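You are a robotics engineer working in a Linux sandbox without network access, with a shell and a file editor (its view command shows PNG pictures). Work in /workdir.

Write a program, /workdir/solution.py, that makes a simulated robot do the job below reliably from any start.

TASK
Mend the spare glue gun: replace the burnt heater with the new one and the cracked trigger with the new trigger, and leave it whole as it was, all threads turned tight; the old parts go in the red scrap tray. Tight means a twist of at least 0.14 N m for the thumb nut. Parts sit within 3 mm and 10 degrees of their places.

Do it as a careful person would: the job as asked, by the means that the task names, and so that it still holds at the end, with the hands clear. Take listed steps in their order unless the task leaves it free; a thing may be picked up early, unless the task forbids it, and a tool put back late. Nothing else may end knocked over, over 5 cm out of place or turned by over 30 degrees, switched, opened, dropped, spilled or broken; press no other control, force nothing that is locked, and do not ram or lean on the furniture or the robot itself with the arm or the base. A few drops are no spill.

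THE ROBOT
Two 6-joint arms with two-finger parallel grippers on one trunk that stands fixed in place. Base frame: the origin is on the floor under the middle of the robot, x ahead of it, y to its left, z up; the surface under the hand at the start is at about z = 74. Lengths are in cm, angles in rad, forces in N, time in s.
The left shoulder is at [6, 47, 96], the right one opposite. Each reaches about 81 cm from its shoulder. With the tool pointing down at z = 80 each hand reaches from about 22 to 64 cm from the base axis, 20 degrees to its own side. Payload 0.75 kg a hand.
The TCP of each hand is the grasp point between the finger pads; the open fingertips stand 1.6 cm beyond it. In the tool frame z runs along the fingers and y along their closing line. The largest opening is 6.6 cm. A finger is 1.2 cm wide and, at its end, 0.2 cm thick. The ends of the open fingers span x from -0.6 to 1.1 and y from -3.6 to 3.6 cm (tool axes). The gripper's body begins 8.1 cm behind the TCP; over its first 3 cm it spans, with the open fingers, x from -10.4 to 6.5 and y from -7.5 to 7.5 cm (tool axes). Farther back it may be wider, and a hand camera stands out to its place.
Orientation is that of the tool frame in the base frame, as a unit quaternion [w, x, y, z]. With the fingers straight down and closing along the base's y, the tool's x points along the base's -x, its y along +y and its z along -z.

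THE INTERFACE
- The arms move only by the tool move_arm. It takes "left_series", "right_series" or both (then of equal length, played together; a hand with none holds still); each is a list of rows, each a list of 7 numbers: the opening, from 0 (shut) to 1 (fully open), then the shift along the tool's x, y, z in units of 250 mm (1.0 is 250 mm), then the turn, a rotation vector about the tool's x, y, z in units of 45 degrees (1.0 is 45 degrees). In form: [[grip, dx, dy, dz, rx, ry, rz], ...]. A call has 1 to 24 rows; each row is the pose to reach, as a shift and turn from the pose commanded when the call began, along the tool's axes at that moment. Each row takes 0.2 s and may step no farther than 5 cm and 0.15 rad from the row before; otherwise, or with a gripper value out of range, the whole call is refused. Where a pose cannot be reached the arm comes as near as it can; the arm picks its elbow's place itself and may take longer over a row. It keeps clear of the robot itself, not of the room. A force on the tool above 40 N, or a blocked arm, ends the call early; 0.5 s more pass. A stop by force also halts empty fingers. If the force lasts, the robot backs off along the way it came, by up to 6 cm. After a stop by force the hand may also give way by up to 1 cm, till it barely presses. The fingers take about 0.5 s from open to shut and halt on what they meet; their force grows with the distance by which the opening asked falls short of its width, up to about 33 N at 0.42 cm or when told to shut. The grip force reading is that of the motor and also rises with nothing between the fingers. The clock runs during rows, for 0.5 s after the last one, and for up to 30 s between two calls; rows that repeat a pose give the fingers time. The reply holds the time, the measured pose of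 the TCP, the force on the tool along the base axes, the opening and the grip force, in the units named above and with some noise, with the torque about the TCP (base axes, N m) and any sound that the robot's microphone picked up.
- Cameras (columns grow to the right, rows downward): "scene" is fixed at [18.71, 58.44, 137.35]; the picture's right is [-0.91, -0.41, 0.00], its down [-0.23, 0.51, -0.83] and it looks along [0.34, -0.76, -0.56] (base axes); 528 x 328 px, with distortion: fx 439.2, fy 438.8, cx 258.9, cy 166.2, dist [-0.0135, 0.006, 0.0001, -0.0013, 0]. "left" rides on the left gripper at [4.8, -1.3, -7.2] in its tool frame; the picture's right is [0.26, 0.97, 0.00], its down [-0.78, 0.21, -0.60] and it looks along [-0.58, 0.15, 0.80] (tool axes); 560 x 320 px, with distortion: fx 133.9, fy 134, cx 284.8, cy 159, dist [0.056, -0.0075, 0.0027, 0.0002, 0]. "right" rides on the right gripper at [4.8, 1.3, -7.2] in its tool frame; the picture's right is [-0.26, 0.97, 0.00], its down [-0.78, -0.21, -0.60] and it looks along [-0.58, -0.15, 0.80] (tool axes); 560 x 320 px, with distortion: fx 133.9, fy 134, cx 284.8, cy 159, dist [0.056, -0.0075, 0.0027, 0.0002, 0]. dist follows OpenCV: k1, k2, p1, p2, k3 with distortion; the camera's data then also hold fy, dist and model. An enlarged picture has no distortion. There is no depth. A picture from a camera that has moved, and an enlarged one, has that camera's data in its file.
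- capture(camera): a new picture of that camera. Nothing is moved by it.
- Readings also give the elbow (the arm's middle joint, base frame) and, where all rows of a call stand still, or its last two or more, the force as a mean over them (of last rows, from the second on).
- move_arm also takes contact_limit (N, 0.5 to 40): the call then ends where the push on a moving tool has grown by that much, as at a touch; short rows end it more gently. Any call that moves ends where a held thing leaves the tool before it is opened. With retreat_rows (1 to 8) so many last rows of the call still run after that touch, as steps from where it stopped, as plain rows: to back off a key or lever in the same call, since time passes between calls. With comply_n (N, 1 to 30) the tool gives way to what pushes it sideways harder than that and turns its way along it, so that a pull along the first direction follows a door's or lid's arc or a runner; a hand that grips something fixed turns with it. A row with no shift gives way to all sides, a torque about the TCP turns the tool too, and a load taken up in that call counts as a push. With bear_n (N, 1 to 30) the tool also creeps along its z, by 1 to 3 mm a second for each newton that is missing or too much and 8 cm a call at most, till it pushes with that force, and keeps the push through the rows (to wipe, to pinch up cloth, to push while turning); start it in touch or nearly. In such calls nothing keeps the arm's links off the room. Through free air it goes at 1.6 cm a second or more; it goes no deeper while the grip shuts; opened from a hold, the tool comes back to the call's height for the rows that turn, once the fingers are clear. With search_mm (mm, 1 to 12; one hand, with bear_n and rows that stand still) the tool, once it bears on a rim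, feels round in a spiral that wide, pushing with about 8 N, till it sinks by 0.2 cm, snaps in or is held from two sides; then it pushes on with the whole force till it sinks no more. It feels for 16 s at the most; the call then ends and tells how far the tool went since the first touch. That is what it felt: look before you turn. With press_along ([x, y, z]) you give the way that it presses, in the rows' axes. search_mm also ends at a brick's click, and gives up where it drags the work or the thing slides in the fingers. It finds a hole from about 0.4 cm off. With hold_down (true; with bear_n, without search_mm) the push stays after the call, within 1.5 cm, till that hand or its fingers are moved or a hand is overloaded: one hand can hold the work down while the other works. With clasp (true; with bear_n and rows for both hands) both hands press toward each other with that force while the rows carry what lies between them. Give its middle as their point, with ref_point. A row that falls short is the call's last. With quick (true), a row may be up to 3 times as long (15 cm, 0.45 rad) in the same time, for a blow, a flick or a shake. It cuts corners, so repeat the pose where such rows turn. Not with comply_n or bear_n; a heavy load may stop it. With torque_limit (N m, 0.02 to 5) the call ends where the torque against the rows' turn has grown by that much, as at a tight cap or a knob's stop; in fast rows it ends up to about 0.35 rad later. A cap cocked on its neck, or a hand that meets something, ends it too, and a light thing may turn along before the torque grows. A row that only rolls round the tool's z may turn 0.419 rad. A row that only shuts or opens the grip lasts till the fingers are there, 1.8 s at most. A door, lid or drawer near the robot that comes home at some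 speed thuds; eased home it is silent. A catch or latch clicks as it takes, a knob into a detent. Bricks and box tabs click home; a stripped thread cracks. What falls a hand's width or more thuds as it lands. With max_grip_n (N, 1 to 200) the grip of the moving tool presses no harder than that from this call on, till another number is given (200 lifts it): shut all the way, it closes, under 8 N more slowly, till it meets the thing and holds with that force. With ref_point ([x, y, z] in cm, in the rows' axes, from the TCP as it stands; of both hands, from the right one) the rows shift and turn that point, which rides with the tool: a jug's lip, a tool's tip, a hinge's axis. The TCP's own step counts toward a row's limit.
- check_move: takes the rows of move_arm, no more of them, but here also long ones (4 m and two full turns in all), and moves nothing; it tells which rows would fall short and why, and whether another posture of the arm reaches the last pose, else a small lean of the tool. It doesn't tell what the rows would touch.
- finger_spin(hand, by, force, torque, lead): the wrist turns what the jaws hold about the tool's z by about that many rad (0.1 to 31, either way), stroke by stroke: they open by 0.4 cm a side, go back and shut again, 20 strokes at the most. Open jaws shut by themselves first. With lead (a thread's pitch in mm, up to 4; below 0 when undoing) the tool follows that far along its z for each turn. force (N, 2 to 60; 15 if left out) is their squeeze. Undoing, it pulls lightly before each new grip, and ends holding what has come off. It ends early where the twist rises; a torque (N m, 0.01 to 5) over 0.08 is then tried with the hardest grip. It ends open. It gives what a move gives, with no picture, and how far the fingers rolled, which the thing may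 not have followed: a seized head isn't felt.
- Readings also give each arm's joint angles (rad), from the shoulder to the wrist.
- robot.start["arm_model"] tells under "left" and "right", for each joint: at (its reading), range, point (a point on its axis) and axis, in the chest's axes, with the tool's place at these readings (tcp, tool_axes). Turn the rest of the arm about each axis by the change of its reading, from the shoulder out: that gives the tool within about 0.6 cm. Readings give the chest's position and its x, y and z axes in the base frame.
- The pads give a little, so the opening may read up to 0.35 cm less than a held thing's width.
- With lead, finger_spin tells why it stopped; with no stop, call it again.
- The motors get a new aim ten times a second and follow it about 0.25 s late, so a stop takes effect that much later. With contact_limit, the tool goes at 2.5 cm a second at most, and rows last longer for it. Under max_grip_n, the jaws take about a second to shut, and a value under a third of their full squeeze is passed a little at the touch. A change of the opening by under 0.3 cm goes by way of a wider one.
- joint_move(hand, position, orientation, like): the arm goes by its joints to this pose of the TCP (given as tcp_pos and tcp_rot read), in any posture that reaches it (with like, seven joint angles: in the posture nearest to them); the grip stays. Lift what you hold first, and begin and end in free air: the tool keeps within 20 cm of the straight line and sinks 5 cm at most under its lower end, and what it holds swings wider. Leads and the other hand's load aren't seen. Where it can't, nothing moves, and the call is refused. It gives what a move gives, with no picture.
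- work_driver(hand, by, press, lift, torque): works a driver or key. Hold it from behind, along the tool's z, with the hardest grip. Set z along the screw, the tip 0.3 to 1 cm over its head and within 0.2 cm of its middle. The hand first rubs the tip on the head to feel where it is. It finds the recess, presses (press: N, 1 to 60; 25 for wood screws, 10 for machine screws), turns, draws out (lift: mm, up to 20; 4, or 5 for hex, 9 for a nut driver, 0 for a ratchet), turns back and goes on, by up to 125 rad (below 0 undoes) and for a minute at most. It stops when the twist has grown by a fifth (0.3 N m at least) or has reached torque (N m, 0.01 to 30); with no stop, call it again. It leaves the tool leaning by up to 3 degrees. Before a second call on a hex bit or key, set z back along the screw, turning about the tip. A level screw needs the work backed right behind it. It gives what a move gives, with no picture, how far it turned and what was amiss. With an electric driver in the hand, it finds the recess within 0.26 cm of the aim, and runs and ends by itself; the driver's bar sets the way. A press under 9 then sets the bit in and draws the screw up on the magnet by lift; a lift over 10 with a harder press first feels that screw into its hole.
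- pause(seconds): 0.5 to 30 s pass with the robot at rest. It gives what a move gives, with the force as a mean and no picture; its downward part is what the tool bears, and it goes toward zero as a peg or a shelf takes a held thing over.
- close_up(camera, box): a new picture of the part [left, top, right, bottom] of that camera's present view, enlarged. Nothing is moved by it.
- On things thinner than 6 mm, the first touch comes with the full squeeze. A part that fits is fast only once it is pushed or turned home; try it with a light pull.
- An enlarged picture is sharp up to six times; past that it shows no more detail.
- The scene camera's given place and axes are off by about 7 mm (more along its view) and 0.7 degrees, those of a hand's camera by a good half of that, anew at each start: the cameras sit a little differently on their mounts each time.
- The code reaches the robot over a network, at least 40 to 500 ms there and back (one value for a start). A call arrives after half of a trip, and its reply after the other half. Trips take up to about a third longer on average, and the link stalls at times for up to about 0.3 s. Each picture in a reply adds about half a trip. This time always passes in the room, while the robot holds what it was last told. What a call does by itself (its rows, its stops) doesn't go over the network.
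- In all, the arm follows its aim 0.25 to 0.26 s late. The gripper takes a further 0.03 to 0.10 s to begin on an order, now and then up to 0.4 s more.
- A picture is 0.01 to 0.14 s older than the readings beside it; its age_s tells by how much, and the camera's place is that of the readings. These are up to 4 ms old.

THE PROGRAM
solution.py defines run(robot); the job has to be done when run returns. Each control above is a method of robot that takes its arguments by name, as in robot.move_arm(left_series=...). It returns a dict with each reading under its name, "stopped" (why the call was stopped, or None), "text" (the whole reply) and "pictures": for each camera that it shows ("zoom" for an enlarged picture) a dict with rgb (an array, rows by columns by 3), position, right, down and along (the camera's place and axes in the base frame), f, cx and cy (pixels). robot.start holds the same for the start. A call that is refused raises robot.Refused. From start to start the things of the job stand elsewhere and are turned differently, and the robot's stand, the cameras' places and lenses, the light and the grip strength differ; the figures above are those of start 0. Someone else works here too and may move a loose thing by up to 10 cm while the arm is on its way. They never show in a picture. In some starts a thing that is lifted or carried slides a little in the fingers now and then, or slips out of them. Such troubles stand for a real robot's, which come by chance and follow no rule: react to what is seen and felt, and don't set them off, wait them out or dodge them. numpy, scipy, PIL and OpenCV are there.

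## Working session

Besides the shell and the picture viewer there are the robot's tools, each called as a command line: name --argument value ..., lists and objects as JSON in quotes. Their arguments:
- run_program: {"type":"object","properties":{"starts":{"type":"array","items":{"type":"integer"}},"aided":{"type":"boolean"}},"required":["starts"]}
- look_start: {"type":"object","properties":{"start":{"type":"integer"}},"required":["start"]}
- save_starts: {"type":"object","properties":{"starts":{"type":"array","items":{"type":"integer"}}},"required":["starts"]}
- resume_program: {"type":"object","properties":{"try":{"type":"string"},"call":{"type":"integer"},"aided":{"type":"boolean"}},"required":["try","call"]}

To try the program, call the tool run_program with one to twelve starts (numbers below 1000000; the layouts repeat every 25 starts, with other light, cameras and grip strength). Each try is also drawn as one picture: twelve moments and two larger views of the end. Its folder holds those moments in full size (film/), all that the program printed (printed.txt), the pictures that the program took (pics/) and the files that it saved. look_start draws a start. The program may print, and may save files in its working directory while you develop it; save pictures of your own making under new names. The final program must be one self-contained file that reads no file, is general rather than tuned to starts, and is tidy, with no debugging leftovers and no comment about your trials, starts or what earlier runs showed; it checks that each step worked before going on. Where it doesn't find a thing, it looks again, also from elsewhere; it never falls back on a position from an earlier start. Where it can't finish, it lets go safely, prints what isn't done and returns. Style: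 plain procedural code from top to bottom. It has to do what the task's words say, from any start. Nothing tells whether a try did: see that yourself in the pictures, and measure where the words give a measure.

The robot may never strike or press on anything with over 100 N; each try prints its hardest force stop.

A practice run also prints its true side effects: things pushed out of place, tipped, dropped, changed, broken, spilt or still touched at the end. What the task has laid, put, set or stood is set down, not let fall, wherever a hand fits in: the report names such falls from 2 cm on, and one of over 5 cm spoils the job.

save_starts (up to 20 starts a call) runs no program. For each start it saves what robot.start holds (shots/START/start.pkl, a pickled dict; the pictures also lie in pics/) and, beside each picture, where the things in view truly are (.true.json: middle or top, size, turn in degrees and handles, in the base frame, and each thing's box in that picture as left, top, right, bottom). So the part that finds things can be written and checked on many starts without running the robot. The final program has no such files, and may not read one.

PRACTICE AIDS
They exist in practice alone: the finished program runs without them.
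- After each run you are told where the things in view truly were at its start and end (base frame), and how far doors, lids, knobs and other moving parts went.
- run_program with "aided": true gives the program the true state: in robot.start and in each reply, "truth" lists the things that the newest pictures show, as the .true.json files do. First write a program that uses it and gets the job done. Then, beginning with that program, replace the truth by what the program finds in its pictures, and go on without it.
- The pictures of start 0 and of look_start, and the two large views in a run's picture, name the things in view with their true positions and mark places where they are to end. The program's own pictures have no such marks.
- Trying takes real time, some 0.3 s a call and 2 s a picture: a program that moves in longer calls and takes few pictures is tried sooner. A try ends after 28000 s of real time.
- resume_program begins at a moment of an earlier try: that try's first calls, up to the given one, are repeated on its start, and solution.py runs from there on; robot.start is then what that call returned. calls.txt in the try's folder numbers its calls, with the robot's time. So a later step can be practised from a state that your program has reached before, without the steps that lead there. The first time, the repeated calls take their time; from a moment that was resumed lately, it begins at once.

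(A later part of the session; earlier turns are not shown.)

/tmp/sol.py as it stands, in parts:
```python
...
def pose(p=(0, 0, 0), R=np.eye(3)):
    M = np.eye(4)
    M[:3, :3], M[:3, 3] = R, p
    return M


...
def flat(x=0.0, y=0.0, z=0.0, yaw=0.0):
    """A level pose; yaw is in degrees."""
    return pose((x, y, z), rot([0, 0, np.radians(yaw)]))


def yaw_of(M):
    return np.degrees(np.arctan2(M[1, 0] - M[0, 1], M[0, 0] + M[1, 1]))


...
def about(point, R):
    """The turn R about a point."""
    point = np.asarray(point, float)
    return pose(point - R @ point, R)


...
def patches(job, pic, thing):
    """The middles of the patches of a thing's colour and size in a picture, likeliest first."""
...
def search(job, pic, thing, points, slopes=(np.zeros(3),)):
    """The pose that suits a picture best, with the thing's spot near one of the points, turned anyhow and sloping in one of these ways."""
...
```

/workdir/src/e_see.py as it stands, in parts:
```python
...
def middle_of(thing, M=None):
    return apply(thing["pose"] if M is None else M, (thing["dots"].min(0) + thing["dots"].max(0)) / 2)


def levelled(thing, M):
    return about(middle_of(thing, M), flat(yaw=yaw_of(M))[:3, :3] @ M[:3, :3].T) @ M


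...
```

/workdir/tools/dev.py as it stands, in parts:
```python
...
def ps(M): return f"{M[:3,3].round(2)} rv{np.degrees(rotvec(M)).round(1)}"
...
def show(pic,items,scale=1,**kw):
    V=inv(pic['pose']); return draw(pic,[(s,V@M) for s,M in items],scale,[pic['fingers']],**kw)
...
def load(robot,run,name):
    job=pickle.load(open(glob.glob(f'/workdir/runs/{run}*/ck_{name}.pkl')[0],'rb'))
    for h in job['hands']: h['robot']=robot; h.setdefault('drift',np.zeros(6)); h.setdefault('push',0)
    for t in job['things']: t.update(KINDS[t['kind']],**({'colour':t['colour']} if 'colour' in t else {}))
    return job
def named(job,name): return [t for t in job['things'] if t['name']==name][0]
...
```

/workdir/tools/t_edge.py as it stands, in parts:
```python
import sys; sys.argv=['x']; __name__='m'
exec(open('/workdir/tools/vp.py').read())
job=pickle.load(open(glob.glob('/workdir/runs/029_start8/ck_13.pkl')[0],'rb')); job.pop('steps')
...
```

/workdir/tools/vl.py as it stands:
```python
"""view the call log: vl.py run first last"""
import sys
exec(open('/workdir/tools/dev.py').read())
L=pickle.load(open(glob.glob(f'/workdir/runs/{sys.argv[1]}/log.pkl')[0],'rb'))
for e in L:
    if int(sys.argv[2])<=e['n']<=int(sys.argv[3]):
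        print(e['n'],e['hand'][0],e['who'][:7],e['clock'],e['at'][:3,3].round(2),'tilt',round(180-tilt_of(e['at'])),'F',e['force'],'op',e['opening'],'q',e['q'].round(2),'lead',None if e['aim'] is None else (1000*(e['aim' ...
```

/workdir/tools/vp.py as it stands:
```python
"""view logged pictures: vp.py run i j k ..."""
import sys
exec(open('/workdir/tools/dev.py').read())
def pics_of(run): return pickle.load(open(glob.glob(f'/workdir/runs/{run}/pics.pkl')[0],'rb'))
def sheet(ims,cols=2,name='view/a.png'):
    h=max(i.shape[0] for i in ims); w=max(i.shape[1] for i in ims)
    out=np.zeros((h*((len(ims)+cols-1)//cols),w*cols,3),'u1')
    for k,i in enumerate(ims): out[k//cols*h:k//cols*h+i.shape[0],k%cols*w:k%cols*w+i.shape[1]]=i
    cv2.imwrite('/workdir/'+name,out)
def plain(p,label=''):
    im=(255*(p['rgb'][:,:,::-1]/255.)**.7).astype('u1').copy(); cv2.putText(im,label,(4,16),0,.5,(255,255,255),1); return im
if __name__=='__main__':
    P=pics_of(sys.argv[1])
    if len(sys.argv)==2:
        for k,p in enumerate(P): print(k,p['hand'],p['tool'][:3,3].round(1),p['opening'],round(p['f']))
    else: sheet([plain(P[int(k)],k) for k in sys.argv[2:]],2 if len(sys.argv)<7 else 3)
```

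```bash
cd /workdir; grep -n "gun \[\|checkpoint\|Again\|trued" runs/031_start109/printed.txt | cut -c1-70 | awk '{printf "%s ;", $0; if (NR%2==0) print ""}' | sed 's/  */ /g' | head -70; python3 tools/vp.py 031_start109 | tail -14
```

```text
1: inspect glue gun [38.74 7.36 74.4 ] rv[ -3. -1. -42.9] 3 0.85 ;2: trued [39.07 8.67 75.13] rv[ 0. 0. -45.3] 0.031 6 ;
4:## checkpoint 14 at call 24, t=38.3 ;7:## checkpoint 13 at call 28, t=44.5 ;
10:## checkpoint 12 at call 32, t=50.2 ;12: trued [38.79 9.08 75.13] rv[ 0. 0. -43.8] 0.047 6 ;
13: gun [39.21 8.67 75.25] rv[ 0. -0. -45.1] 0.73 ;15: gun [39.29 8.62 75.27] rv[ -0.1 0.1 -44.6] 0.65 ;
19: gun [39.21 8.7 75.28] rv[ -0.1 0.1 -43.8] 0.57 ;23: gun [39.19 8.75 75.29] rv[ -0.1 0. -43.9] 0.64 ;
27: gun [39.22 8.68 75.28] rv[ -0.1 0.1 -43.9] 0.59 ;31: gun [39.28 8.63 75.3 ] rv[ -0.1 0. -43.8] 0.63 ;
35: gun [39.23 8.69 75.29] rv[ -0.1 0. -43.9] 0.61 ;39: gun [39.14 8.72 75.28] rv[ -0.1 0.1 -43.9] 0.59 ;
43: gun [39.2 8.73 75.27] rv[ -0.1 0. -43.8] 0.61 ;52:## checkpoint 11 at call 100, t=167.2 ;
54: gun [38.92 8.83 75.1 ] rv[ 0. 0.1 -44.5] 0.76 ;56: gun [38.97 8.85 75.1 ] rv[ 0. 0.2 -44.8] 0.68 ;
60: gun [38.9 8.88 75.09] rv[ 0. 0.2 -44.7] 0.68 ;64: gun [38.98 8.81 75.06] rv[ 0. 0.2 -44.7] 0.68 ;
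68: gun [39.01 8.72 75.08] rv[ 0. 0.2 -44.8] 0.7 ;72: gun [38.99 8.83 75.1 ] rv[ 0. 0.2 -45.1] 0.7 ;
76: gun [38.92 8.76 75.08] rv[ 0. 0.2 -45.3] 0.7 ;80: gun [38.93 8.81 75.1 ] rv[ 0. 0.1 -44.8] 0.75 ;
84: gun [38.95 8.82 75.11] rv[ 0. 0.1 -44.5] 0.77 ;93:## checkpoint 10 at call 157, t=266.6 ;
96: gun [39.03 8.73 75.2 ] rv[ 0. -0. -44.4] 0.9 ;102:## checkpoint 09 at call 184, t=295.2 ;
105: gun [39.01 8.76 75.28] rv[ 0.1 0. -44.7] 0.84 ;111:## checkpoint 08 at call 211, t=330.4 ;
114: gun [39.19 8.79 75.29] rv[ 0. -0. -44.2] 0.89 ;122:Again: the fingers don't get round the burnt heater ;
129:## checkpoint 07 at call 277, t=406.9 ;132: gun [39.09 8.74 75.16] rv[ -0. -0. -45.2] 0.81 ;
138:## checkpoint 06 at call 308, t=443.9 ;144: gun [39.21 8.55 75.16] rv[ 0. 0. -45.2] 0.82 ;
145:Again: the new heater has shifted in the fingers ;154: gun [39.23 8.59 75.2 ] rv[ 0. -0. -45.2] 0.84 ;
156: gun [39.24 8.62 75.26] rv[ 0. -0. -45.2] 0.8 ;158: gun [39.21 8.6 75.25] rv[ -0. -0. -45.3] 0.89 ;
160:## checkpoint 05 at call 359, t=503.1 ;166: gun [39.09 8.77 75.1 ] rv[ 0. 0. -45.3] 0.79 ;
168: gun [39.17 8.82 75.1 ] rv[ 0.1 0. -45.2] 0.8 ;170: gun [39.17 8.76 75.08] rv[ 0. -0. -45.2] 0.81 ;
172:## checkpoint 04 at call 387, t=535.7 ;174: gun [39.17 8.77 75.07] rv[ 0. -0. -45.2] 0.8 ;
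179:Again: the fingers closed too high or too low on the link ;184: gun [39.1 8.5 75.23] rv[ 0.1 0. -45.4] 0.85 ;
186: gun [39.15 8.6 75.25] rv[ 0.1 -0. -45.5] 0.82 ;188: gun [39.11 8.5 75.23] rv[ 0.1 -0. -45.4] 0.85 ;
190:## checkpoint 03 at call 435, t=587.6 ;196: gun [39.16 8.56 75.24] rv[ 0. -0. -45.3] 0.85 ;
199: gun [39.15 8.58 75.19] rv[ 0. 0. -45.3] 0.92 ;201:## checkpoint 02 at call 463, t=616.8 ;
207: gun [39.2 8.51 75.21] rv[ 0. -0. -45.1] 0.89 ;209: gun [39.23 8.52 75.21] rv[ 0. 0. -45.] 0.89 ;
212: gun [39.22 8.54 75.2 ] rv[ 0. 0. -45.2] 0.9 ;215: gun [39.25 8.58 75.24] rv[ 0. 0. -45.2] 0.9 ;
217: gun [39.23 8.51 75.21] rv[ 0. 0. -45.2] 0.9 ;219: gun [39.24 8.55 75.28] rv[ 0. 0. -45.] 0.77 ;
221: gun [39.3 8.54 75.27] rv[ 0. 0. -45.] 0.86 ;225: gun [39.27 8.62 75.28] rv[ 0. 0. -45.8] 0.86 ;
229: gun [39.2 8.7 75.27] rv[ 0. 0. -46.3] 0.85 ;233: gun [39.16 8.73 75.27] rv[ 0. 0. -44.5] 0.83 ;
237: gun [39.17 8.68 75.25] rv[ -0. -0. -44.7] 0.83 ;241: gun [39.19 8.68 75.19] rv[ -0. -0. -45.5] 0.81 ;
245: gun [39.33 8.51 75.1 ] rv[ -0.1 -0. -44.6] 0.7 ;258: gun [39.33 8.51 74.95] rv[ -0.1 0. -43.8] 0.66 ;
271: gun [39.4 8.33 74.72] rv[ -0.1 -0. -41.1] 0.55 ;284: gun [39.41 8.33 74.65] rv[ -0. -0. -41.1] 0.37 ;
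294: gun [39.86 7.56 74.43] rv[ 0. 0. -37.6] 0.18 ;295:Again: the gun doesn't show under the upper nut ;
296: gun [39.9 7.55 74.07] rv[ 0. -0. -37.6] 0.1 ;297:Again: the gun doesn't show under the upper nut ;
298: gun [40. 7.48 73.16] rv[ 0. -0. -37.6] 0.15 ;299:Again: the gun doesn't show under the upper nut ;
300: gun [40.37 6.78 70.23] rv[ -0. -0. -37.6] 0.07 ;301:Again: the gun doesn't show under the upper nut ;
94 left [44.  12.3 80.4] 3.29 448
95 left [44.  12.5 80.3] 3.24 435
96 left [44.  12.3 80.2] 3.31 438
97 left [43.9 12.8 79.8] 3.33 410
98 left [43.8 12.7 80.6] 3.31 468
99 left [43.9 12.7 80. ] 3.34 444
100 left [44.1 12.5 80.7] 3.22 494
101 left [44.5 12.5 80.5] 3.27 458
102 left [44.6 12.6 80.4] 3.26 449
103 left [44.4 13.1 80. ] 3.25 444
104 left [44.2 12.7 79.9] 3.3 415
105 left [44.  13.9 81.8] 3.26 508
106 left [43.4 16.9 82.1] 3.27 503
107 left [42.1 28.7 82.7] 3.3 466
```

```bash
cd /workdir && grep -n "gun \[\|checkpoint\|Again\|trued" runs/031_start105/printed.txt | cut -c1-70 | awk '{printf "%s ;", $0; if (NR%2==0) print ""}' | sed 's/  */ /g' | head -50; python3 tools/vp.py 031_start105 | tail -10
```

```text
1: inspect glue gun [49.01 -5.99 74.08] rv[ -2.1 -0.5 -89.2] 2 0.84 ;2: trued [49.16 -5.71 75.19] rv[ -0. -0. -91.] 0.028 6 ;
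4:## checkpoint 14 at call 26, t=42.4 ;7:## checkpoint 13 at call 32, t=51.2 ;
10:## checkpoint 12 at call 36, t=57.3 ;12: gun [49.23 -5.68 75.28] rv[ -0. 0.1 -91.2] 0.81 ;
14: gun [49.23 -5.69 75.13] rv[ 0. 0.1 -91.3] 0.88 ;18: gun [49.27 -5.71 75.12] rv[ 0. 0.1 -90.9] 0.88 ;
22: gun [49.21 -5.73 75.12] rv[ 0.1 0. -91.1] 0.87 ;26: gun [49.21 -5.71 75.13] rv[ 0. -0. -91.6] 0.89 ;
30: gun [49.24 -5.77 75.15] rv[ 0.1 0.1 -91.3] 0.88 ;34: gun [49.19 -5.76 75.12] rv[ 0. 0. -91.3] 0.91 ;
38: gun [49.2 -5.78 75.12] rv[ 0. 0. -91.4] 0.89 ;42: gun [49.29 -5.75 75.11] rv[ 0. 0. -91.1] 0.89 ;
46: gun [49.31 -5.73 75.1 ] rv[ 0.1 -0. -91.1] 0.89 ;50: gun [49.25 -5.76 75.12] rv[ 0.1 -0. -91.1] 0.9 ;
54: gun [49.21 -5.72 75.13] rv[ 0.1 0. -91.5] 0.91 ;58: gun [49.18 -5.76 75.11] rv[ 0. 0. -91.2] 0.91 ;
62: gun [49.21 -5.76 75.12] rv[ 0. 0. -91.2] 0.92 ;66: gun [49.19 -5.78 75.13] rv[ 0. -0. -91.2] 0.92 ;
70: gun [49.27 -5.74 75.12] rv[ 0.1 0. -91.2] 0.9 ;74: gun [49.29 -5.76 75.11] rv[ 0. 0. -91.1] 0.91 ;
78: gun [49.2 -5.76 75.12] rv[ 0.1 -0. -91.3] 0.88 ;82: gun [49.21 -5.75 75.12] rv[ 0.1 0. -90.8] 0.89 ;
86: gun [49.25 -5.74 75.12] rv[ 0.1 0. -90.6] 0.91 ;90: gun [49.2 -5.77 75.13] rv[ 0.1 -0. -91.1] 0.9 ;
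94: gun [49.18 -5.73 75.11] rv[ 0. 0. -91.5] 0.9 ;98: gun [49.21 -5.73 75.11] rv[ 0.1 0. -91.6] 0.89 ;
107:## checkpoint 11 at call 138, t=324.1 ;109: gun [49.24 -5.82 75.19] rv[ -0. 0. -91.4] 0.72 ;
111: gun [49.26 -5.86 75.18] rv[ 0. 0.1 -91.3] 0.73 ;115: gun [49.26 -5.85 75.16] rv[ 0. 0.1 -90.8] 0.77 ;
119: gun [49.37 -5.79 75.17] rv[ 0. 0.1 -91. ] 0.74 ;123: gun [49.3 -5.82 75.17] rv[ 0. 0.1 -90.4] 0.76 ;
127: gun [49.24 -5.87 75.17] rv[ -0. 0.1 -91. ] 0.76 ;131: gun [49.24 -5.88 75.19] rv[ 0. 0.1 -90.9] 0.74 ;
135: gun [49.22 -5.86 75.19] rv[ 0. 0.1 -90.8] 0.74 ;139: gun [49.28 -5.86 75.2 ] rv[ 0. 0.1 -90.9] 0.76 ;
148:## checkpoint 10 at call 192, t=422.5 ;151: gun [49.24 -5.86 75.26] rv[ -0. -0.1 -90.7] 0.83 ;
157:## checkpoint 09 at call 220, t=451.6 ;160: gun [49.18 -5.82 75.26] rv[ -0. -0. -91.] 0.74 ;
163:Again: the fingers closed too high or too low on the link ;165: gun [49.18 -5.81 75.28] rv[ -0. -0.1 -90.9] 0.74 ;
171:## checkpoint 08 at call 257, t=499.2 ;174: gun [49.13 -5.73 75.32] rv[ 0. -0. -90.5] 0.86 ;
180:## checkpoint 07 at call 282, t=528.3 ;183: gun [49.16 -5.85 75.2 ] rv[ 0. -0. -91.3] 0.8 ;
189:## checkpoint 06 at call 311, t=561.0 ;201: gun [49.04 -5.49 75.21] rv[ 0. -0. -92.1] 0.78 ;
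203: gun [49.2 -5.6 75.24] rv[ 0. 0. -90.8] 0.81 ;205: gun [49.21 -5.59 75.31] rv[ 0. -0. -89.9] 0.83 ;
207:## checkpoint 05 at call 360, t=623.9 ;213: gun [49.19 -5.74 75.21] rv[ -0. 0. -90.3] 0.82 ;
215: gun [49.2 -5.8 75.19] rv[ 0.1 0. -90.6] 0.83 ;217: gun [49.21 -5.67 75.17] rv[ 0.1 -0. -90.5] 0.83 ;
219:## checkpoint 04 at call 394, t=666.1 ;221: gun [49.2 -5.69 75.17] rv[ 0.1 -0. -90.5] 0.84 ;
227: gun [49.25 -5.64 75.27] rv[ -0. -0.1 -90.3] 0.85 ;229: gun [49.3 -5.74 75.34] rv[ 0.1 -0.1 -90.3] 0.72 ;
231: gun [49.24 -5.79 75.36] rv[ -0. -0. -90.3] 0.76 ;233:## checkpoint 03 at call 421, t=693.6 ;
239: gun [49.3 -5.99 75.4 ] rv[ 0. -0. -90.3] 0.69 ;242: gun [49.4 -6.26 75.6 ] rv[ 0. -0. -90.2] 0.46 ;
244:## checkpoint 02 at call 457, t=731.2 ;250: gun [49.42 -6.25 75.74] rv[ 0. 0. -90.2] 0.4 ;
251:Again: the gun doesn't show under the upper nut ;254: gun [49.45 -6.24 75.99] rv[ -0. 0. -90.2] 0.25 ;
255:Again: the gun doesn't show under the upper nut ;258: gun [49.78 -6.11 76.38] rv[ -0. 0. -91.3] 0.49 ;
259:Again: the upper nut has shifted in the fingers ;85 right [52.4 -8.2 79.8] 1.04 354
86 right [52.6 -8.2 80.8] 2.4 376
87 right [38.3 -1.  79.7] 5.64 246
88 right [ 42.7 -10.3  83.1] 4.26 224
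89 right [ 48.4 -10.3  82. ] 4.26 224
90 right [ 48.6 -10.2  81.4] 5.54 254
91 right [ 52.6 -23.1  79.1] 3.24 793
92 right [55.1 -7.4 81.8] 1.92 352
93 right [55.1 -7.4 81.7] 1.92 372
94 right [54.5 -6.8 81.4] 1.92 516
```

```bash
cd /workdir && python3 - <<'E'
def sub(f,a,b,n=1):
    s=open(f).read(); assert s.count(a)==n,(f,a,s.count(a)); open(f,'w').write(s.replace(a,b))
sub('src/e_see.py','''    return about(middle_of(thing, M), flat(yaw=yaw_of(M))[:3, :3] @ M[:3, :3].T) @ M''','''    return flat(*middle_of(thing, M), yaw_of(M)) @ pose(-middle_of(thing, np.eye(4)))''')
E
python3 tools/vp.py 031_start102 | sed -n 60,80p; python3 tools/vl.py 031_start102 360 378 | cut -c1-130; python3 - <<'E'
import pickle,numpy as np
for r,c in (('031_start102','06'),('031_start105','02'),('031_start109','02'),('031_start111','07')):
    j=pickle.load(open(f'/workdir/runs/{r}/ck_{c}.pkl','rb')); print(r,np.linalg.svd(j['gun']['pose'][:3,:3])[1])
E
```

```text
59 right [47.3 -4.6 80.6] 2.43 328
60 right [47.1 -4.7 80.6] 2.41 333
61 right [ 49.  -20.5  82.1] 1.03 778
62 right [ 48.9 -20.2  79.2] 2.41 779
63 right [48.3  1.8 80.3] 3.32 320
64 right [ 40.1 -17.8  82.5] 1.92 353
65 right [ 40.1 -17.8  82.5] 1.92 267
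66 right [ 40.2 -17.9  80.6] 3.29 441
67 right [42.7 -1.2 80.5] 2.67 289
68 right [ 32.9 -16.   82.3] 1.41 506
69 right [ 32.9 -16.   82.3] 1.41 278
70 right [ 33.  -16.3  80.7] 2.7 582
71 right [ 54.2 -28.4  79.9] 3.32 424
72 right [48.   2.  82.2] 1.92 322
73 right [48.2  2.  79.4] 1.92 295
74 right [48.6  2.4 81. ] 2.91 359
75 right [48.2 -0.2 83.6] 2.98 327
76 right [48.  -0.3 93. ] 2.99 313
77 right [53.1 -5.2 93.2] 3.02 322
78 right [42.9 -2.5 93.4] 3.03 304
79 right [ 44.1 -15.2  84. ] 3.04 328
360 r play 634.6 [ 54.06 -28.51  77.6 ] tilt 21 F [1.6, 1.0, 2.3] op 1.92 q [0.33 1.11 0.73 0.12 1.64 0.22] lead [ -3. -11.  -7.  
361 r play 636.3 [ 54.   -28.59  82.29] tilt 22 F [0.4, -0.4, -2.5] op 1.92 q [0.33 1.04 0.7  0.12 1.74 0.23] lead [ -2. -43.  -8.
362 r play 640.2 [47.96  2.01 82.19] tilt 21 F [-3.0, -2.3, 0.3] op 1.92 q [0.78 1.11 0.58 0.3  1.19 2.3 ] lead [ -3. -11.  -6.   
364 r aim_joi 641.8 [48.33  1.79 81.75] tilt 21 F [8.2, 6.8, -2.4] op 1.92 q [0.78 1.11 0.59 0.31 1.16 2.31] lead [ -0. -43.  -7. 
365 r aim_joi 642.8 [48.17  2.   79.38] tilt 21 F [0.5, 0.7, 0.7] op 1.92 q [0.78 1.13 0.63 0.31 1.1  2.29] lead [  3.   1. -22.  
367 r aim_joi 644.4 [48.27  1.94 78.95] tilt 21 F [-6.7, -6.5, 1.2] op 1.92 q [0.78 1.16 0.58 0.31 1.13 2.27] lead [ -4.  -5. -26.
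368 r aim_joi 645.5 [48.45  2.09 79.29] tilt 21 F [3.0, 3.4, -2.4] op 1.92 q [0.78 1.16 0.57 0.31 1.13 2.27] lead [ -4. -41. -11. 
369 r aim_joi 646.4 [48.32  1.98 78.98] tilt 21 F [7.6, 8.5, -3.3] op 1.92 q [0.78 1.16 0.58 0.32 1.13 2.27] lead [ -3. -41.  -9. 
370 r aim_joi 647.4 [48.54  2.05 79.71] tilt 21 F [-1.1, -1.2, -2.1] op 1.92 q [0.78 1.16 0.56 0.31 1.14 2.27] lead [ -0. -41.  -3
371 r aim_joi 648.4 [48.38  1.99 78.82] tilt 21 F [4.7, 4.1, 0.2] op 1.92 q [0.78 1.16 0.59 0.32 1.12 2.26] lead [  2. -25.  -9.  
372 r aim_joi 649.4 [48.36  2.07 79.44] tilt 21 F [1.2, 0.6, -3.0] op 1.92 q [0.78 1.16 0.57 0.32 1.14 2.27] lead [ -0. -48. -11. 
373 r aim_joi 650.4 [48.34  2.18 79.55] tilt 22 F [1.3, 0.8, 0.9] op 1.92 q [0.78 1.16 0.56 0.32 1.14 2.27] lead [ -1. -21.  -0.  
374 r aim_joi 651.4 [48.42  2.05 78.98] tilt 21 F [-0.9, -0.5, 0.8] op 1.92 q [0.78 1.16 0.58 0.32 1.12 2.27] lead [ -1. -10.  -2.
375 r aim_joi 652.4 [48.5   2.1  78.69] tilt 22 F [0.2, 0.6, 0.3] op 1.92 q [0.78 1.17 0.58 0.32 1.11 2.27] lead [-1. -9. -7.  9. 
376 r aim_joi 653.4 [48.41  2.08 78.19] tilt 21 F [-4.2, -4.0, 0.9] op 1.92 q [0.78 1.17 0.58 0.32 1.11 2.26] lead [ -1. -11.  -7.
377 r aim_joi 654.4 [48.39  2.13 77.96] tilt 21 F [-5.2, -5.5, 2.3] op 1.92 q [0.78 1.18 0.58 0.32 1.11 2.26] lead [ -4. -10.  -4.
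378 r aim_joi 655.4 [48.45  2.18 77.88] tilt 22 F [-5.0, -4.8, 7.5] op 1.92 q [0.78 1.18 0.59 0.33 1.09 2.25] lead [-2.  0. -9. -2
031_start102 [1.0000093  1.00000058 0.99997834]
031_start105 [0.9937121  0.91735443 0.90093762]
031_start109 [1.00000316 1.00000116 0.99999986]
031_start111 [1. 1. 1.]
```

```bash
cd /workdir && python3 tools/vp.py 031_start102 73 74 75 76; python3 tools/vl.py 031_start102 378 384 | cut -c1-130
```

```text
378 r aim_joi 655.4 [48.45  2.18 77.88] tilt 22 F [-5.0, -4.8, 7.5] op 1.92 q [0.78 1.18 0.59 0.33 1.09 2.25] lead [-2.  0. -9. -2
379 r play 656.6 [48.42  2.2  77.8 ] tilt 22 F [0.2, 0.3, 8.5] op 2.91 q [0.78 1.18 0.58 0.33 1.1  2.25] lead [-2. -4. -3. -4. -6.
380 r aim_joi 657.6 [48.38  2.17 77.86] tilt 22 F [0.5, -0.3, -2.5] op 2.91 q [0.78 1.18 0.58 0.33 1.1  2.25] lead [ -0. -41.  -9.
381 r aim_joi 658.6 [48.64  2.41 81.03] tilt 23 F [7.5, 7.4, -3.2] op 2.91 q [0.78 1.13 0.57 0.33 1.14 2.27] lead [ -0. -40. -11. 
383 r play 660.2 [48.63  2.4  81.06] tilt 23 F [6.2, 6.6, -2.5] op 2.89 q [0.78 1.13 0.57 0.33 1.14 2.27] lead [ -0. -39. -13.  -2
384 r aim_joi 661.2 [48.5   2.29 81.82] tilt 22 F [2.8, 2.2, -3.4] op 2.89 q [0.78 1.13 0.55 0.32 1.17 2.28] lead [ -1. -53.  -5. 
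```

View /workdir/view/a.png

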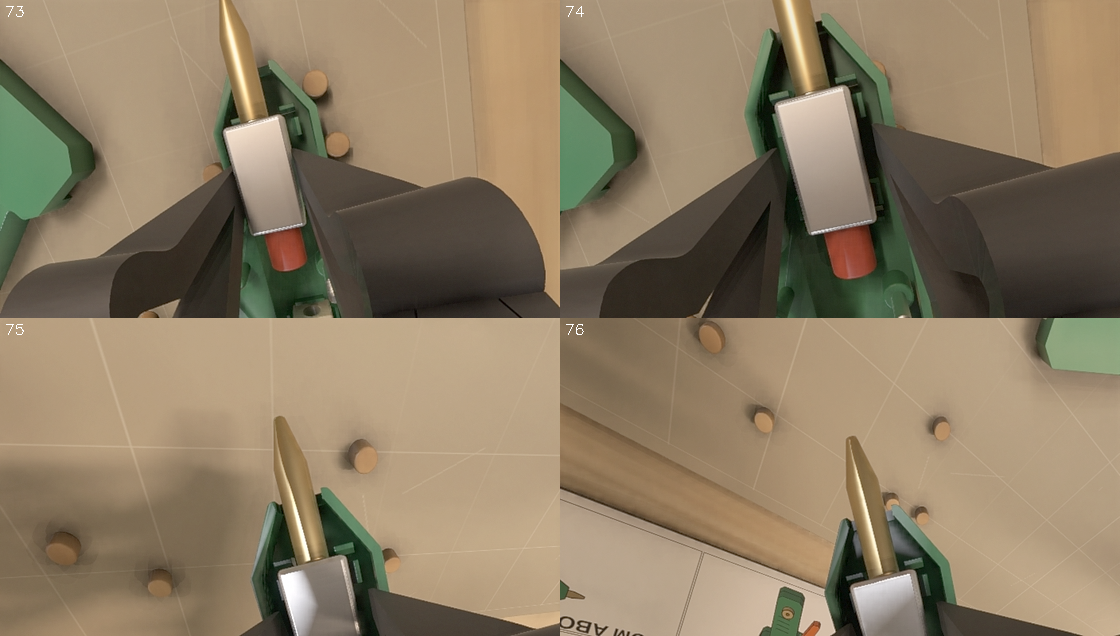

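```bash
cd /workdir && cat > tools/t_creep.py <<'E'
exec(open('/workdir/tools/dev.py').read())
for r in ('031_start102','031_start105','031_start109'):
    L=pickle.load(open(f'/workdir/runs/{r}/log.pkl','rb'))
    for a,b in zip(L,L[1:]):
        if b['who']=='play' and a['hand']==b['hand'] and a['aim'] is not None and np.abs(a['aim']-b['aim']).max()<2e-3 and b['opening']<a['opening']-0.3 and abs((b['at']-a['at'])[2,3])>0.12:
            print(r[-3:],b['n'],a['who'][:5],'dt',round(b['clock']-a['clock'],1),'d',(b['at']-a['at'])[:3,3].round(2),'prev dq',(1000*(a['q']-a['before'])).round().astype(int),'dq',(1000*(b['q']-a['q'])).round().astype(int),'lead',(1000*(a['aim']-a['q'])).round().astype(int),'way',a['way'].astype(int)[:3],'F',a['force'][2],b['force'][2])
E
python3 tools/t_creep.py | sed 's/  */ /g'
```

```text
102 253 aim_j dt 2.3 d [0.14 0.03 0.48] prev dq [ 0 -12 14 1 -8 0] dq [ 0 -6 -3 -4 4 1] lead [ 1 -39 -7 -1 2 1] way [ 0 -1 1] F -0.9 -1.0
102 264 aim_j dt 1.8 d [0.12 0.11 0.84] prev dq [ 1 -5 12 -1 -14 1] dq [ 0 -12 -4 0 7 0] lead [ 0 -48 4 0 -7 -1] way [ 0 -1 1] F -1.0 -0.8
102 302 aim_j dt 1.9 d [ 0.11 -0.23 -0.3 ] prev dq [ 0 4 -11 -7 14 7] dq [ -2 7 -6 -10 6 -2] lead [ -3 -5 -10 -3 -1 -7] way [-1 1 -1] F 2.4 0.1
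102 328 aim_j dt 2.2 d [ 0.02 -0.09 -0.18] prev dq [ -1 25 25 -3 -56 10] dq [-1 3 0 -2 0 -6] lead [-2 -8 -4 -4 0 0] way [-1 1 1] F 1.0 7.9
102 360 aim_j dt 2.1 d [-0.06 -0.06 -0.34] prev dq [ 0 8 -9 0 1 1] dq [ 0 2 8 -2 -9 -3] lead [-3 -9 1 1 -6 -3] way [0 1 0] F 4.5 2.3
105 232 aim_j dt 1.6 d [-0.15 -0.08 -0.41] prev dq [ 0 0 8 0 -7 3] dq [ 2 11 -8 -3 8 -5] lead [ 3 1 -16 -5 8 -3] way [1 1 0] F 1.5 1.3
105 241 aim_j dt 1.6 d [-0.03 -0. -0.23] prev dq [ 0 9 17 -2 -23 3] dq [ 0 6 -4 1 1 0] lead [-1 -4 -8 -2 1 -1] way [0 1 1] F 1.0 1.8
105 322 aim_j dt 1.7 d [-0.04 0.06 -0.28] prev dq [ 0 6 -1 2 1 1] dq [ 1 14 -18 -1 13 4] lead [ 3 1 -24 2 14 2] way [ 1 1 -1] F 0.7 2.9
109 316 aim_j dt 1.6 d [-0.09 0.17 -0.33] prev dq [ 0 17 7 4 -28 -8] dq [ 0 5 -1 -4 6 3] lead [ 1 -7 -6 -4 -1 6] way [0 1 1] F 1.1 1.2
109 366 aim_j dt 1.6 d [ 0.01 0.08 -0.18] prev dq [ -2 30 7 19 -42 -21] dq [-2 0 6 4 -6 -2] lead [-2 -8 -1 -1 -4 3] way [-1 1 1] F 1.2 3.2
109 403 aim_j dt 1.7 d [ 0.16 -0.17 0.63] prev dq [ 1 0 -14 -1 3 3] dq [ 0 -7 -7 -1 4 -1] lead [ 2 -44 -11 -2 0 0] way [ 1 -1 -1] F -1.9 -1.5
```

```bash
cd /workdir && grep -v "stops so far.*N *$" runs/031_start111/printed.txt | sed -n '/checkpoint 08/,$p' | cut -c1-260; grep -n "STOP" runs/031_start111/printed.txt | cut -c1-300; grep -n "inspect" runs/031_start111/printed.txt
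```

```text
## checkpoint 08 at call 221, t=336.9
   next: scrap burnt heater 
  plan burnt heater right [36.23  0.32 78.32] rv[-125.4 -129.1   -0.2] [ 31.64 -23.29  74.55] rv[ -0.   -0.  166.9] True 336.9
   gun [31.18 -3.62 75.21] rv[ -0.   0. -88.] 0.76
   see burnt heater [-4.07  4.91  0.3 ] rv[-0.   0.  -0.1] 0.75 level [ 0.01 -0.01 -0.04] 0.76 loose [ 0.   -0.   -0.05] rv[ 0.2  0.4 -0. ] 0.77
   gripped burnt heater 1.9 [0.02 0.14 0.02] [0.04 0.21 0.13] [1.01 0.95 0.97 0.   1.22 2.54]
   load [-0.04  0.07 -0.02] rv[-0.5 -0.1  0.7] 0.61 loose [0.13 0.02 0.29] rv[ 0.2 -2.  -0.7] 0.71
   lower [0.19 0.02 0.36] ([0.31, 0.0, 0.7], 15.2)
Again: something lies where the burnt heater was to go
  plan burnt heater right [ 31.58 -23.99  78.48] rv[178.1 -21.8   4. ] [ 29.85 -30.89  74.62] rv[  0.2   0.1 166.7] True 363.5
   load [ 0.15 -0.04  0.01] rv[ 0.2  0.1 -0.7] 0.67 loose [-0.03 -0.02 -0.27] rv[-0.6 -4.7  0. ] 0.77
   lower [0.16 0.09 0.33] ([0.26, 0.14, 0.59], 15.7)
Again: something lies where the burnt heater was to go
  plan burnt heater right [ 30.34 -29.83  78.06] rv[177.7 -22.9  11.7] [ 34.56 -28.24  74.58] rv[ -0.3   0.2 -14.2] True 370.6
   load [ 0.05 -0.06  0.01] rv[ 0.3  0.1 -1. ] 0.57 loose [ 0.03  0.03 -0.42] rv[ 0.3 -4.   0.1] 0.78
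Again: the tray isn't where it was
   inspect scrap tray [ 32.02 -27.19  75.15] rv[  1.2   0.2 -13.7] 1 0.78
  plan burnt heater right [ 33.47 -26.12  90.67] rv[-98.8 149.4  -0.3] [ 33.97 -26.97  75.55] rv[ -0.   -0.  -13.7] True 385.2
   load [-0.04  0.03 -0.01] rv[-0.2 -0.1  0.3] 0.67 loose [ 0.01 -0.    0.19] rv[ 0.2  1.  -0. ] 0.76
   lower [ 0.02 -0.04 -0.01] ([0.06, -0.04, 0.22], 0.8) ([0.16, 0.1, 0.05], 5.2)
   see burnt heater [23.49  2.4   0.42] rv[-0.1  0.1 73.5] 0.74 level [-0.01  0.    0.02] 0.75 loose [ 0.01 -0.03  0.28] rv[-2.8 -5.3  0.3] 0.85
## checkpoint 07 at call 274, t=394.7
   next: scrap cracked trigger 
Stopped: the hands can't take the cracked trigger to its place.
Not done: scrap the cracked trigger, put in the new heater, put in the new trigger, put back the link, put back the cover, do up the upper nut, do up the lower nut
50:   [93] move_arm clock: 160.0 | stops so far: 1, the hardest at 40 N | stopped in row 1 (right hand): the force on the tool passed its limit at 40 N (the readings are from after the stop); the commanded pose is now the measured one STOP: stopped in row 1 (right hand): the force on the tool passed
163:   [172] move_arm clock: 281.0 | stops so far: 1, the hardest at 40 N | stopped in row 1 (right hand): the held thing left the tool; the commanded pose is now the measured one STOP: stopped in row 1 (right hand): the held thing left the tool; the commanded pose is now the measured one
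1:   inspect glue gun [35.4  -6.86 74.41] rv[  1.2  -9.  -85.9] 8 0.8
3:   inspect scrap tray [ 32.68 -27.05  74.15] rv[ 1.2 -3.7 76.9] 4 0.56
6:   inspect new heater [41.72 -7.82 75.28] rv[ 2.4  0.8 81. ] 2 0.79
9:   inspect new trigger [ 46.69 -31.33  73.83] rv[2.3 1.1 7.5] 3 0.62
168:   inspect cover [31.03 -3.57 76.38] rv[  0.3   0.1 -88.4] 0 0.72
271:   inspect scrap tray [ 32.02 -27.19  75.15] rv[  1.2   0.2 -13.7] 1 0.78
```

```bash
cd /workdir && sed -n 34,56p runs/031_start111/printed.txt | cut -c1-200; python3 tools/vl.py 031_start111 86 97 | sed 's/  */ /g' | cut -c1-190; sed -n 150,175p runs/031_start111/printed.txt | grep -v "stops so far.*N *$" | cut -c1-200;  python3 tools/vl.py 031_start111 163 173 | sed 's/  */ /g' | cut -c1-190
```

```text
   gun [31.31 -3.73 75.28] rv[ -0.    0.1 -89. ] 0.68
   nut [0.763 6.142 3.234] 0.63
   stroke [ 0.06 -0.14] [ 0.16 -0.27] 1.8 5.9 126.5
   left 363 770
   gun [31.43 -3.73 75.29] rv[ -0.1   0.1 -88.8] 0.63
   nut [0.765 6.143 3.304] 0.65
   stroke [ 0.12 -0.09] [0.05 0.31] 1.92 -0.2 135.8
   left 64 458
   gun [31.39 -3.8  75.27] rv[ -0.2   0.2 -88.4] 0.6
   nut [0.767 6.146 3.372] 0.63
   stroke [ 0.02 -0.16] [ 0.24 -0.39] 1.81 0.9 145.5
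   left -235 153
   stayed 0.6451268082110626 followed 0.48523052811599715
  plan upper nut right [37.23 -4.49 81.23] rv[176.   35.2  -0.9] [ 32.95 -14.96  75.27] rv[ -0.1   0.2 -28.4] True 148.0
   load [-0.05 -0.04 -0.02] rv[-0.  0.  0.] 0.47 loose [-0.11 -0.06  0.15] rv[-0.8 -2.  -0.8] 0.58
   lower [0.02 0.01 0.02] ([-0.03, -0.08, 0.18], 0.9) ([-0.08, -0.1, -0.18], 7.0) ([-0.05, -0.07, -0.19], 14.6)
   [93] move_arm clock: 160.0 | stops so far: 1, the hardest at 40 N | stopped in row 1 (right hand): the force on the tool passed its limit at 40 N (the readings are from after the stop); the command
   [94] joint_move clock: 161.4 | stops so far: 1, the hardest at 40 N  
   [95] joint_move clock: 162.3 | stops so far: 1, the hardest at 40 N  
   see upper nut [11.16  1.19 -0.1 ] rv[-0. -0. 64.] 0.6 level [-0.   -0.02 -0.06] 0.61 loose [ 0.   -0.02 -0.06] rv[-0.  -0.3 -2. ] 0.61
## checkpoint 11 at call 96, t=162.3
   next: take off lower nut 
   [97] move_arm clock: 164.1 | stops so far: 1, the hardest at 40 N  
87 r aim_joi 154.8 [ 33.11 -15.19 81.96] tilt 1 F [-1.4, -0.9, -0.5] op 1.81 q [ 0.87 0.44 1.8 -0.15 0.88 2.55] lead [ 1. -10. -8. -3. 4. 5.] [0 0 0]
88 r aim_joi 155.7 [ 32.98 -15.25 79.22] tilt 2 F [-0.5, 0.6, 0.7] op 1.81 q [ 0.86 0.5 1.83 -0.12 0.8 2.53] lead [ -4. -4. 0. 9. -4. -10.] [-1 1 1]
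89 r aim_joi 156.6 [ 32.95 -15.23 77.57] tilt 2 F [0.6, 0.2, 0.5] op 1.81 q [ 0.85 0.53 1.84 -0.11 0.75 2.52] lead [-2. -3. -2. 2. -0. -8.] [-1 1 1]
90 r aim_joi 157.5 [ 32.9 -15.31 77.14] tilt 2 F [-1.4, -1.6, 0.9] op 1.81 q [ 0.85 0.54 1.84 -0.11 0.75 2.52] lead [ 5. -4. -9. -5. -3. 1.] [1 1 0]
91 r aim_joi 158.3 [ 32.85 -15.33 76.78] tilt 2 F [-2.3, -3.5, 7.0] op 1.8 q [ 0.85 0.55 1.84 -0.11 0.74 2.52] lead [ 4. -3. -9. -4. -6. 0.] [1 1 0]
92 r aim_joi 159.2 [ 32.89 -15.31 76.77] tilt 2 F [-6.0, -6.3, 14.6] op 1.8 q [ 0.85 0.55 1.84 -0.11 0.74 2.52] lead [ 4. 7. -9. -0. -14. -4.] [1 1 0]
93 r play 160.0 [ 32.71 -15.11 76.8 ] tilt 2 F [-1.8, -0.2, 4.8] op 3.27 q [ 0.86 0.55 1.84 -0.1 0.74 2.52] lead [ 1. 7. -8. -12. -14. -6.] [1 1 0]
94 r aim_joi 161.4 [ 32.71 -15.02 77.03] tilt 2 F [0.4, 0.7, -2.5] op 3.18 q [ 0.86 0.55 1.83 -0.1 0.74 2.52] lead [ -1. -29. -6. 0. -3. -4.] [0 0 0]
95 r aim_joi 162.3 [ 32.87 -14.96 79.65] tilt 2 F [-0.3, -0.6, -1.9] op 3.18 q [ 0.86 0.49 1.83 -0.1 0.8 2.53] lead [ -0. -29. -14. 2. 8. -5.] [ 0 -1 -1]
97 r play 164.1 [ 32.86 -14.85 83.18] tilt 3 F [0.2, 1.4, -2.5] op 3.27 q [ 0.86 0.41 1.81 -0.1 0.89 2.53] lead [ -0. -28. -9. -4. -3. 6.] [ 0 -1 -1]
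   gun [31.46 -3.9  75.12] rv[ -0.    0.  -89.1] 0.83
   see cover [-0.  -0.   1.3] rv[-0.1 -0.   0. ] 0.86 level [ 0.   -0.    0.01] 0.86 loose [ 0.   -0.01  0.02] rv[-0.3  0.1  0. ] 0.86
   gripped cover 4.24 [-0.01  0.02  0.04] [ 0.16 -0.09 -0.  ] [ 1.05  0.57  1.72 -0.15  0.77 -2.2 ]
   [172] move_arm clock: 281.0 | stops so far: 1, the hardest at 40 N | stopped in row 1 (right hand): the held thing left the tool; the commanded pose is now the measured one STOP: stopped in row 1 (
Again: the cover slipped out of the fingers
   inspect cover [31.03 -3.57 76.38] rv[  0.3   0.1 -88.4] 0 0.72
  plan cover right [30.11 -8.11 78.67] rv[-177.5  -20.3  -12.4] [28.51 12.86 75.12] rv[ -0.    0.  -59.1] True 288.5
   see cover [-0.04 -0.02  1.35] rv[-0.1  0.   0.2] 0.85 level [ 0.   -0.    0.01] 0.85 loose [-0.   -0.01  0.02] rv[-0.3  0.1  0. ] 0.85
163 r aim_joi 272.0 [30.47 -8.41 78.76] tilt 8 F [-0.5, -1.8, 1.0] op 5.56 q [ 1.05 0.57 1.72 -0.3 0.77 -2.22] lead [ 2. -6. -9. 2. 1. -3.] [1 1 0]
164 r play 273.7 [30.65 -8.51 78.72] tilt 8 F [-1.0, -1.9, 1.4] op 4.24 q [ 1.05 0.57 1.72 -0.3 0.77 -2.22] lead [ 6. -7. -8. 3. 0. -2.] [1 1 0]
165 r aim_joi 274.5 [30.61 -8.51 78.78] tilt 8 F [-0.5, 1.5, -3.3] op 4.26 q [ 1.05 0.57 1.71 -0.3 0.77 -2.22] lead [ -0. -34. -5. -0. -3. -2.] [0 0 0]
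166 r aim_joi 275.4 [30.63 -8.52 79.34] tilt 8 F [2.2, 2.3, -3.9] op 4.26 q [ 1.05 0.56 1.72 -0.3 0.78 -2.22] lead [ 0. -34. -8. 5. 3. -2.] [ 0 -1 0]
167 r aim_joi 276.2 [30.61 -8.49 79.82] tilt 8 F [0.7, -0.8, -3.3] op 4.26 q [ 1.05 0.55 1.71 -0.3 0.79 -2.22] lead [ -0. -35. -13. 3. 3. -2.] [ 0 -1 -1]
168 r aim_joi 277.1 [30.66 -8.5 80.27] tilt 8 F [1.2, 3.2, -3.9] op 4.26 q [ 1.05 0.54 1.71 -0.29 0.8 -2.23] lead [ -1. -35. -10. 0. 9. -0.] [-1 -1 0]
169 r aim_joi 277.9 [30.65 -8.51 80.84] tilt 8 F [0.5, 0.3, -3.9] op 4.26 q [ 1.05 0.53 1.71 -0.29 0.82 -2.23] lead [ 4. -36. -11. -1. -2. 1.] [ 1 -1 -1]
170 r aim_joi 278.8 [30.73 -8.32 81.56] tilt 8 F [2.9, 2.6, -2.4] op 4.26 q [ 1.05 0.51 1.71 -0.29 0.82 -2.23] lead [ 4. -30. -7. -2. 10. 0.] [ 1 -1 0]
171 r aim_joi 280.1 [30.74 -8.15 82.87] tilt 9 F [0.9, 2.8, -1.5] op 3.09 q [ 1.05 0.49 1.7 -0.28 0.85 -2.24] lead [ -0. -30. -9. -0. -1. -1.] [ 0 -1 -1]
172 r play 281.0 [30.7 -7.93 82.76] tilt 9 F [0.8, 2.8, -0.4] op 1.43 q [ 1.05 0.5 1.69 -0.28 0.86 -2.24] lead [ 136. 502. -949. 70. 411. -461.] [ 0 -1 -1]
173 r play 282.0 [30.68 -8.1 82.56] tilt 8 F [1.9, 2.7, -0.2] op 5.54 q [ 1.05 0.5 1.69 -0.28 0.85 -2.24] lead [ 3. 1. -9. -2. 9. -0.] [ 0 -1 -1]
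```

```bash
cd /workdir && cat > tools/t_tray.py <<'E'
import sys; sys.argv=['x']; __name__='m'
exec(open('/workdir/tools/vp.py').read())
job=pickle.load(open(glob.glob('/workdir/runs/031_start111/ck_14.pkl')[0],'rb')); job.pop('steps')
P=pics_of('031_start111'); t=named(job,'scrap tray'); ims=[]
for k,p in enumerate(P[:16]): print(k,p['tool'][:3,3].round(1),end='; ')
print()
ks=[k for k,p in enumerate(P[:16]) if p['tool'][1,3]<-20 and 88<p['tool'][2,3]<92]
for k in ks:
    p=P[k]; pts=patches(job,p,t); M,s=search(job,p,t,pts); print(k,pts,ps(M),s); ims.append(show(p,[(t['shape'],M)],1))
    for z in (74.4,74.8,75.2,75.6):
        F,s=fit([p],t['shape'],flat(*M[:2,3],z,yaw_of(M)),(0.5,0.5,0.02,.3,.3,5),1.0,5); print('    ',ps(F),round(s,2))
for z in (74.4,74.8,75.2,75.6):
    F,s=fit([P[k] for k in ks],t['shape'],flat(*M[:2,3],z,yaw_of(M)),(0.5,0.5,0.02,.3,.3,5),1.0,5); print('joint',ps(F),round(s,2))
    F,s=fit([P[k] for k in ks],t['shape'],F,ANYHOW,reach=14); print('  free',ps(F),round(s,2))
sheet(ims)
E
python3 tools/t_tray.py; sed -n 1,3p runs/031_start111/printed.txt;  sed -n 1,3p runs/028_start11/printed.txt
```

```text
0 [43.  -2.2 94. ]; 1 [ 39.8 -24.9  94.4]; 2 [ 55.8 -23.3  94.1]; 3 [52.8 -4.6 93.8]; 4 [30.9 -6.2 94.3]; 5 [38.9 -7.6 91. ]; 6 [35.7 -5.2 90.7]; 7 [35.4 -6.4 89.5]; 8 [35.4 -6.4 89.5]; 9 [35.4 -6.5 89.2]; 10 [37.8 -3.3 85.2]; 11 [37.9 -3.3 85.5]; 12 [35.3 -6.5 89.1]; 13 [35.5 -6.5 84.2]; 14 [ 38.7 -30.9  91.4]; 15 [ 34.2 -25.8  90.8]; 
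14 [array([ 34.547, -27.719,  76.682])] [ 32.62 -27.05  74.37] rv[ 0.6  0.  76.3] 0.7650822037194378
     [ 32.62 -27.06  74.39] rv[ 0.1  0.1 76.3] 0.93
     [ 32.51 -27.19  74.8 ] rv[ 0.   0.  76.2] 0.81
     [ 32.45 -27.09  75.2 ] rv[ 0.   0.  76.2] 0.65
     [ 32.27 -27.47  75.62] rv[ 0.  -0.1 76.2] 0.64
15 [array([ 32.214, -26.994,  76.682])] [ 31.97 -27.18  75.17] rv[  0.7   0.4 -13.6] 0.8426379651830834
     [ 32.27 -26.96  74.43] rv[  0.2   0.  -13.8] 0.61
     [ 32.06 -27.28  74.81] rv[  0.2  -0.1 -13.5] 0.71
     [ 31.97 -27.19  75.18] rv[  0.2   0.1 -13.6] 0.87
     [ 32.04 -27.38  75.58] rv[  0.2   0.2 -13.6] 0.65
joint [ 32.22 -27.21  74.43] rv[  0.1   0.2 -13.6] 0.51
  free [ 32.13 -27.11  74.99] rv[  7.9   4.  -12.2] 0.54
joint [ 32.29 -27.13  74.8 ] rv[  0.1  -0.  -13.9] 0.58
  free [ 32.29 -27.1   74.73] rv[  2.7   0.  -13.8] 0.59
joint [ 32.22 -27.04  75.21] rv[  0.   -0.  -13.7] 0.69
  free [ 32.22 -27.03  75.21] rv[  0.2  -0.1 -13.7] 0.69
joint [ 32.1  -27.15  75.59] rv[  0.2   0.1 -13.7] 0.71
  free [ 32.1  -27.14  75.57] rv[  0.8   0.2 -13.6] 0.72
   inspect glue gun [35.4  -6.86 74.41] rv[  1.2  -9.  -85.9] 8 0.8
   trued [31.19 -3.74 75.18] rv[  0.    0.  -89.1] 0.057 6
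   inspect scrap tray [ 32.68 -27.05  74.15] rv[ 1.2 -3.7 76.9] 4 0.56
   inspect glue gun [35.2  -6.06 74.66] rv[  1.6  -9.1 -85.8] 8 0.79
   trued [31.31 -3.72 75.22] rv[  0.    0.  -88.9] 0.069 6
   inspect scrap tray [ 32.32 -27.09  75.25] rv[  3.2  -6.4 167.4] 5 0.57
```

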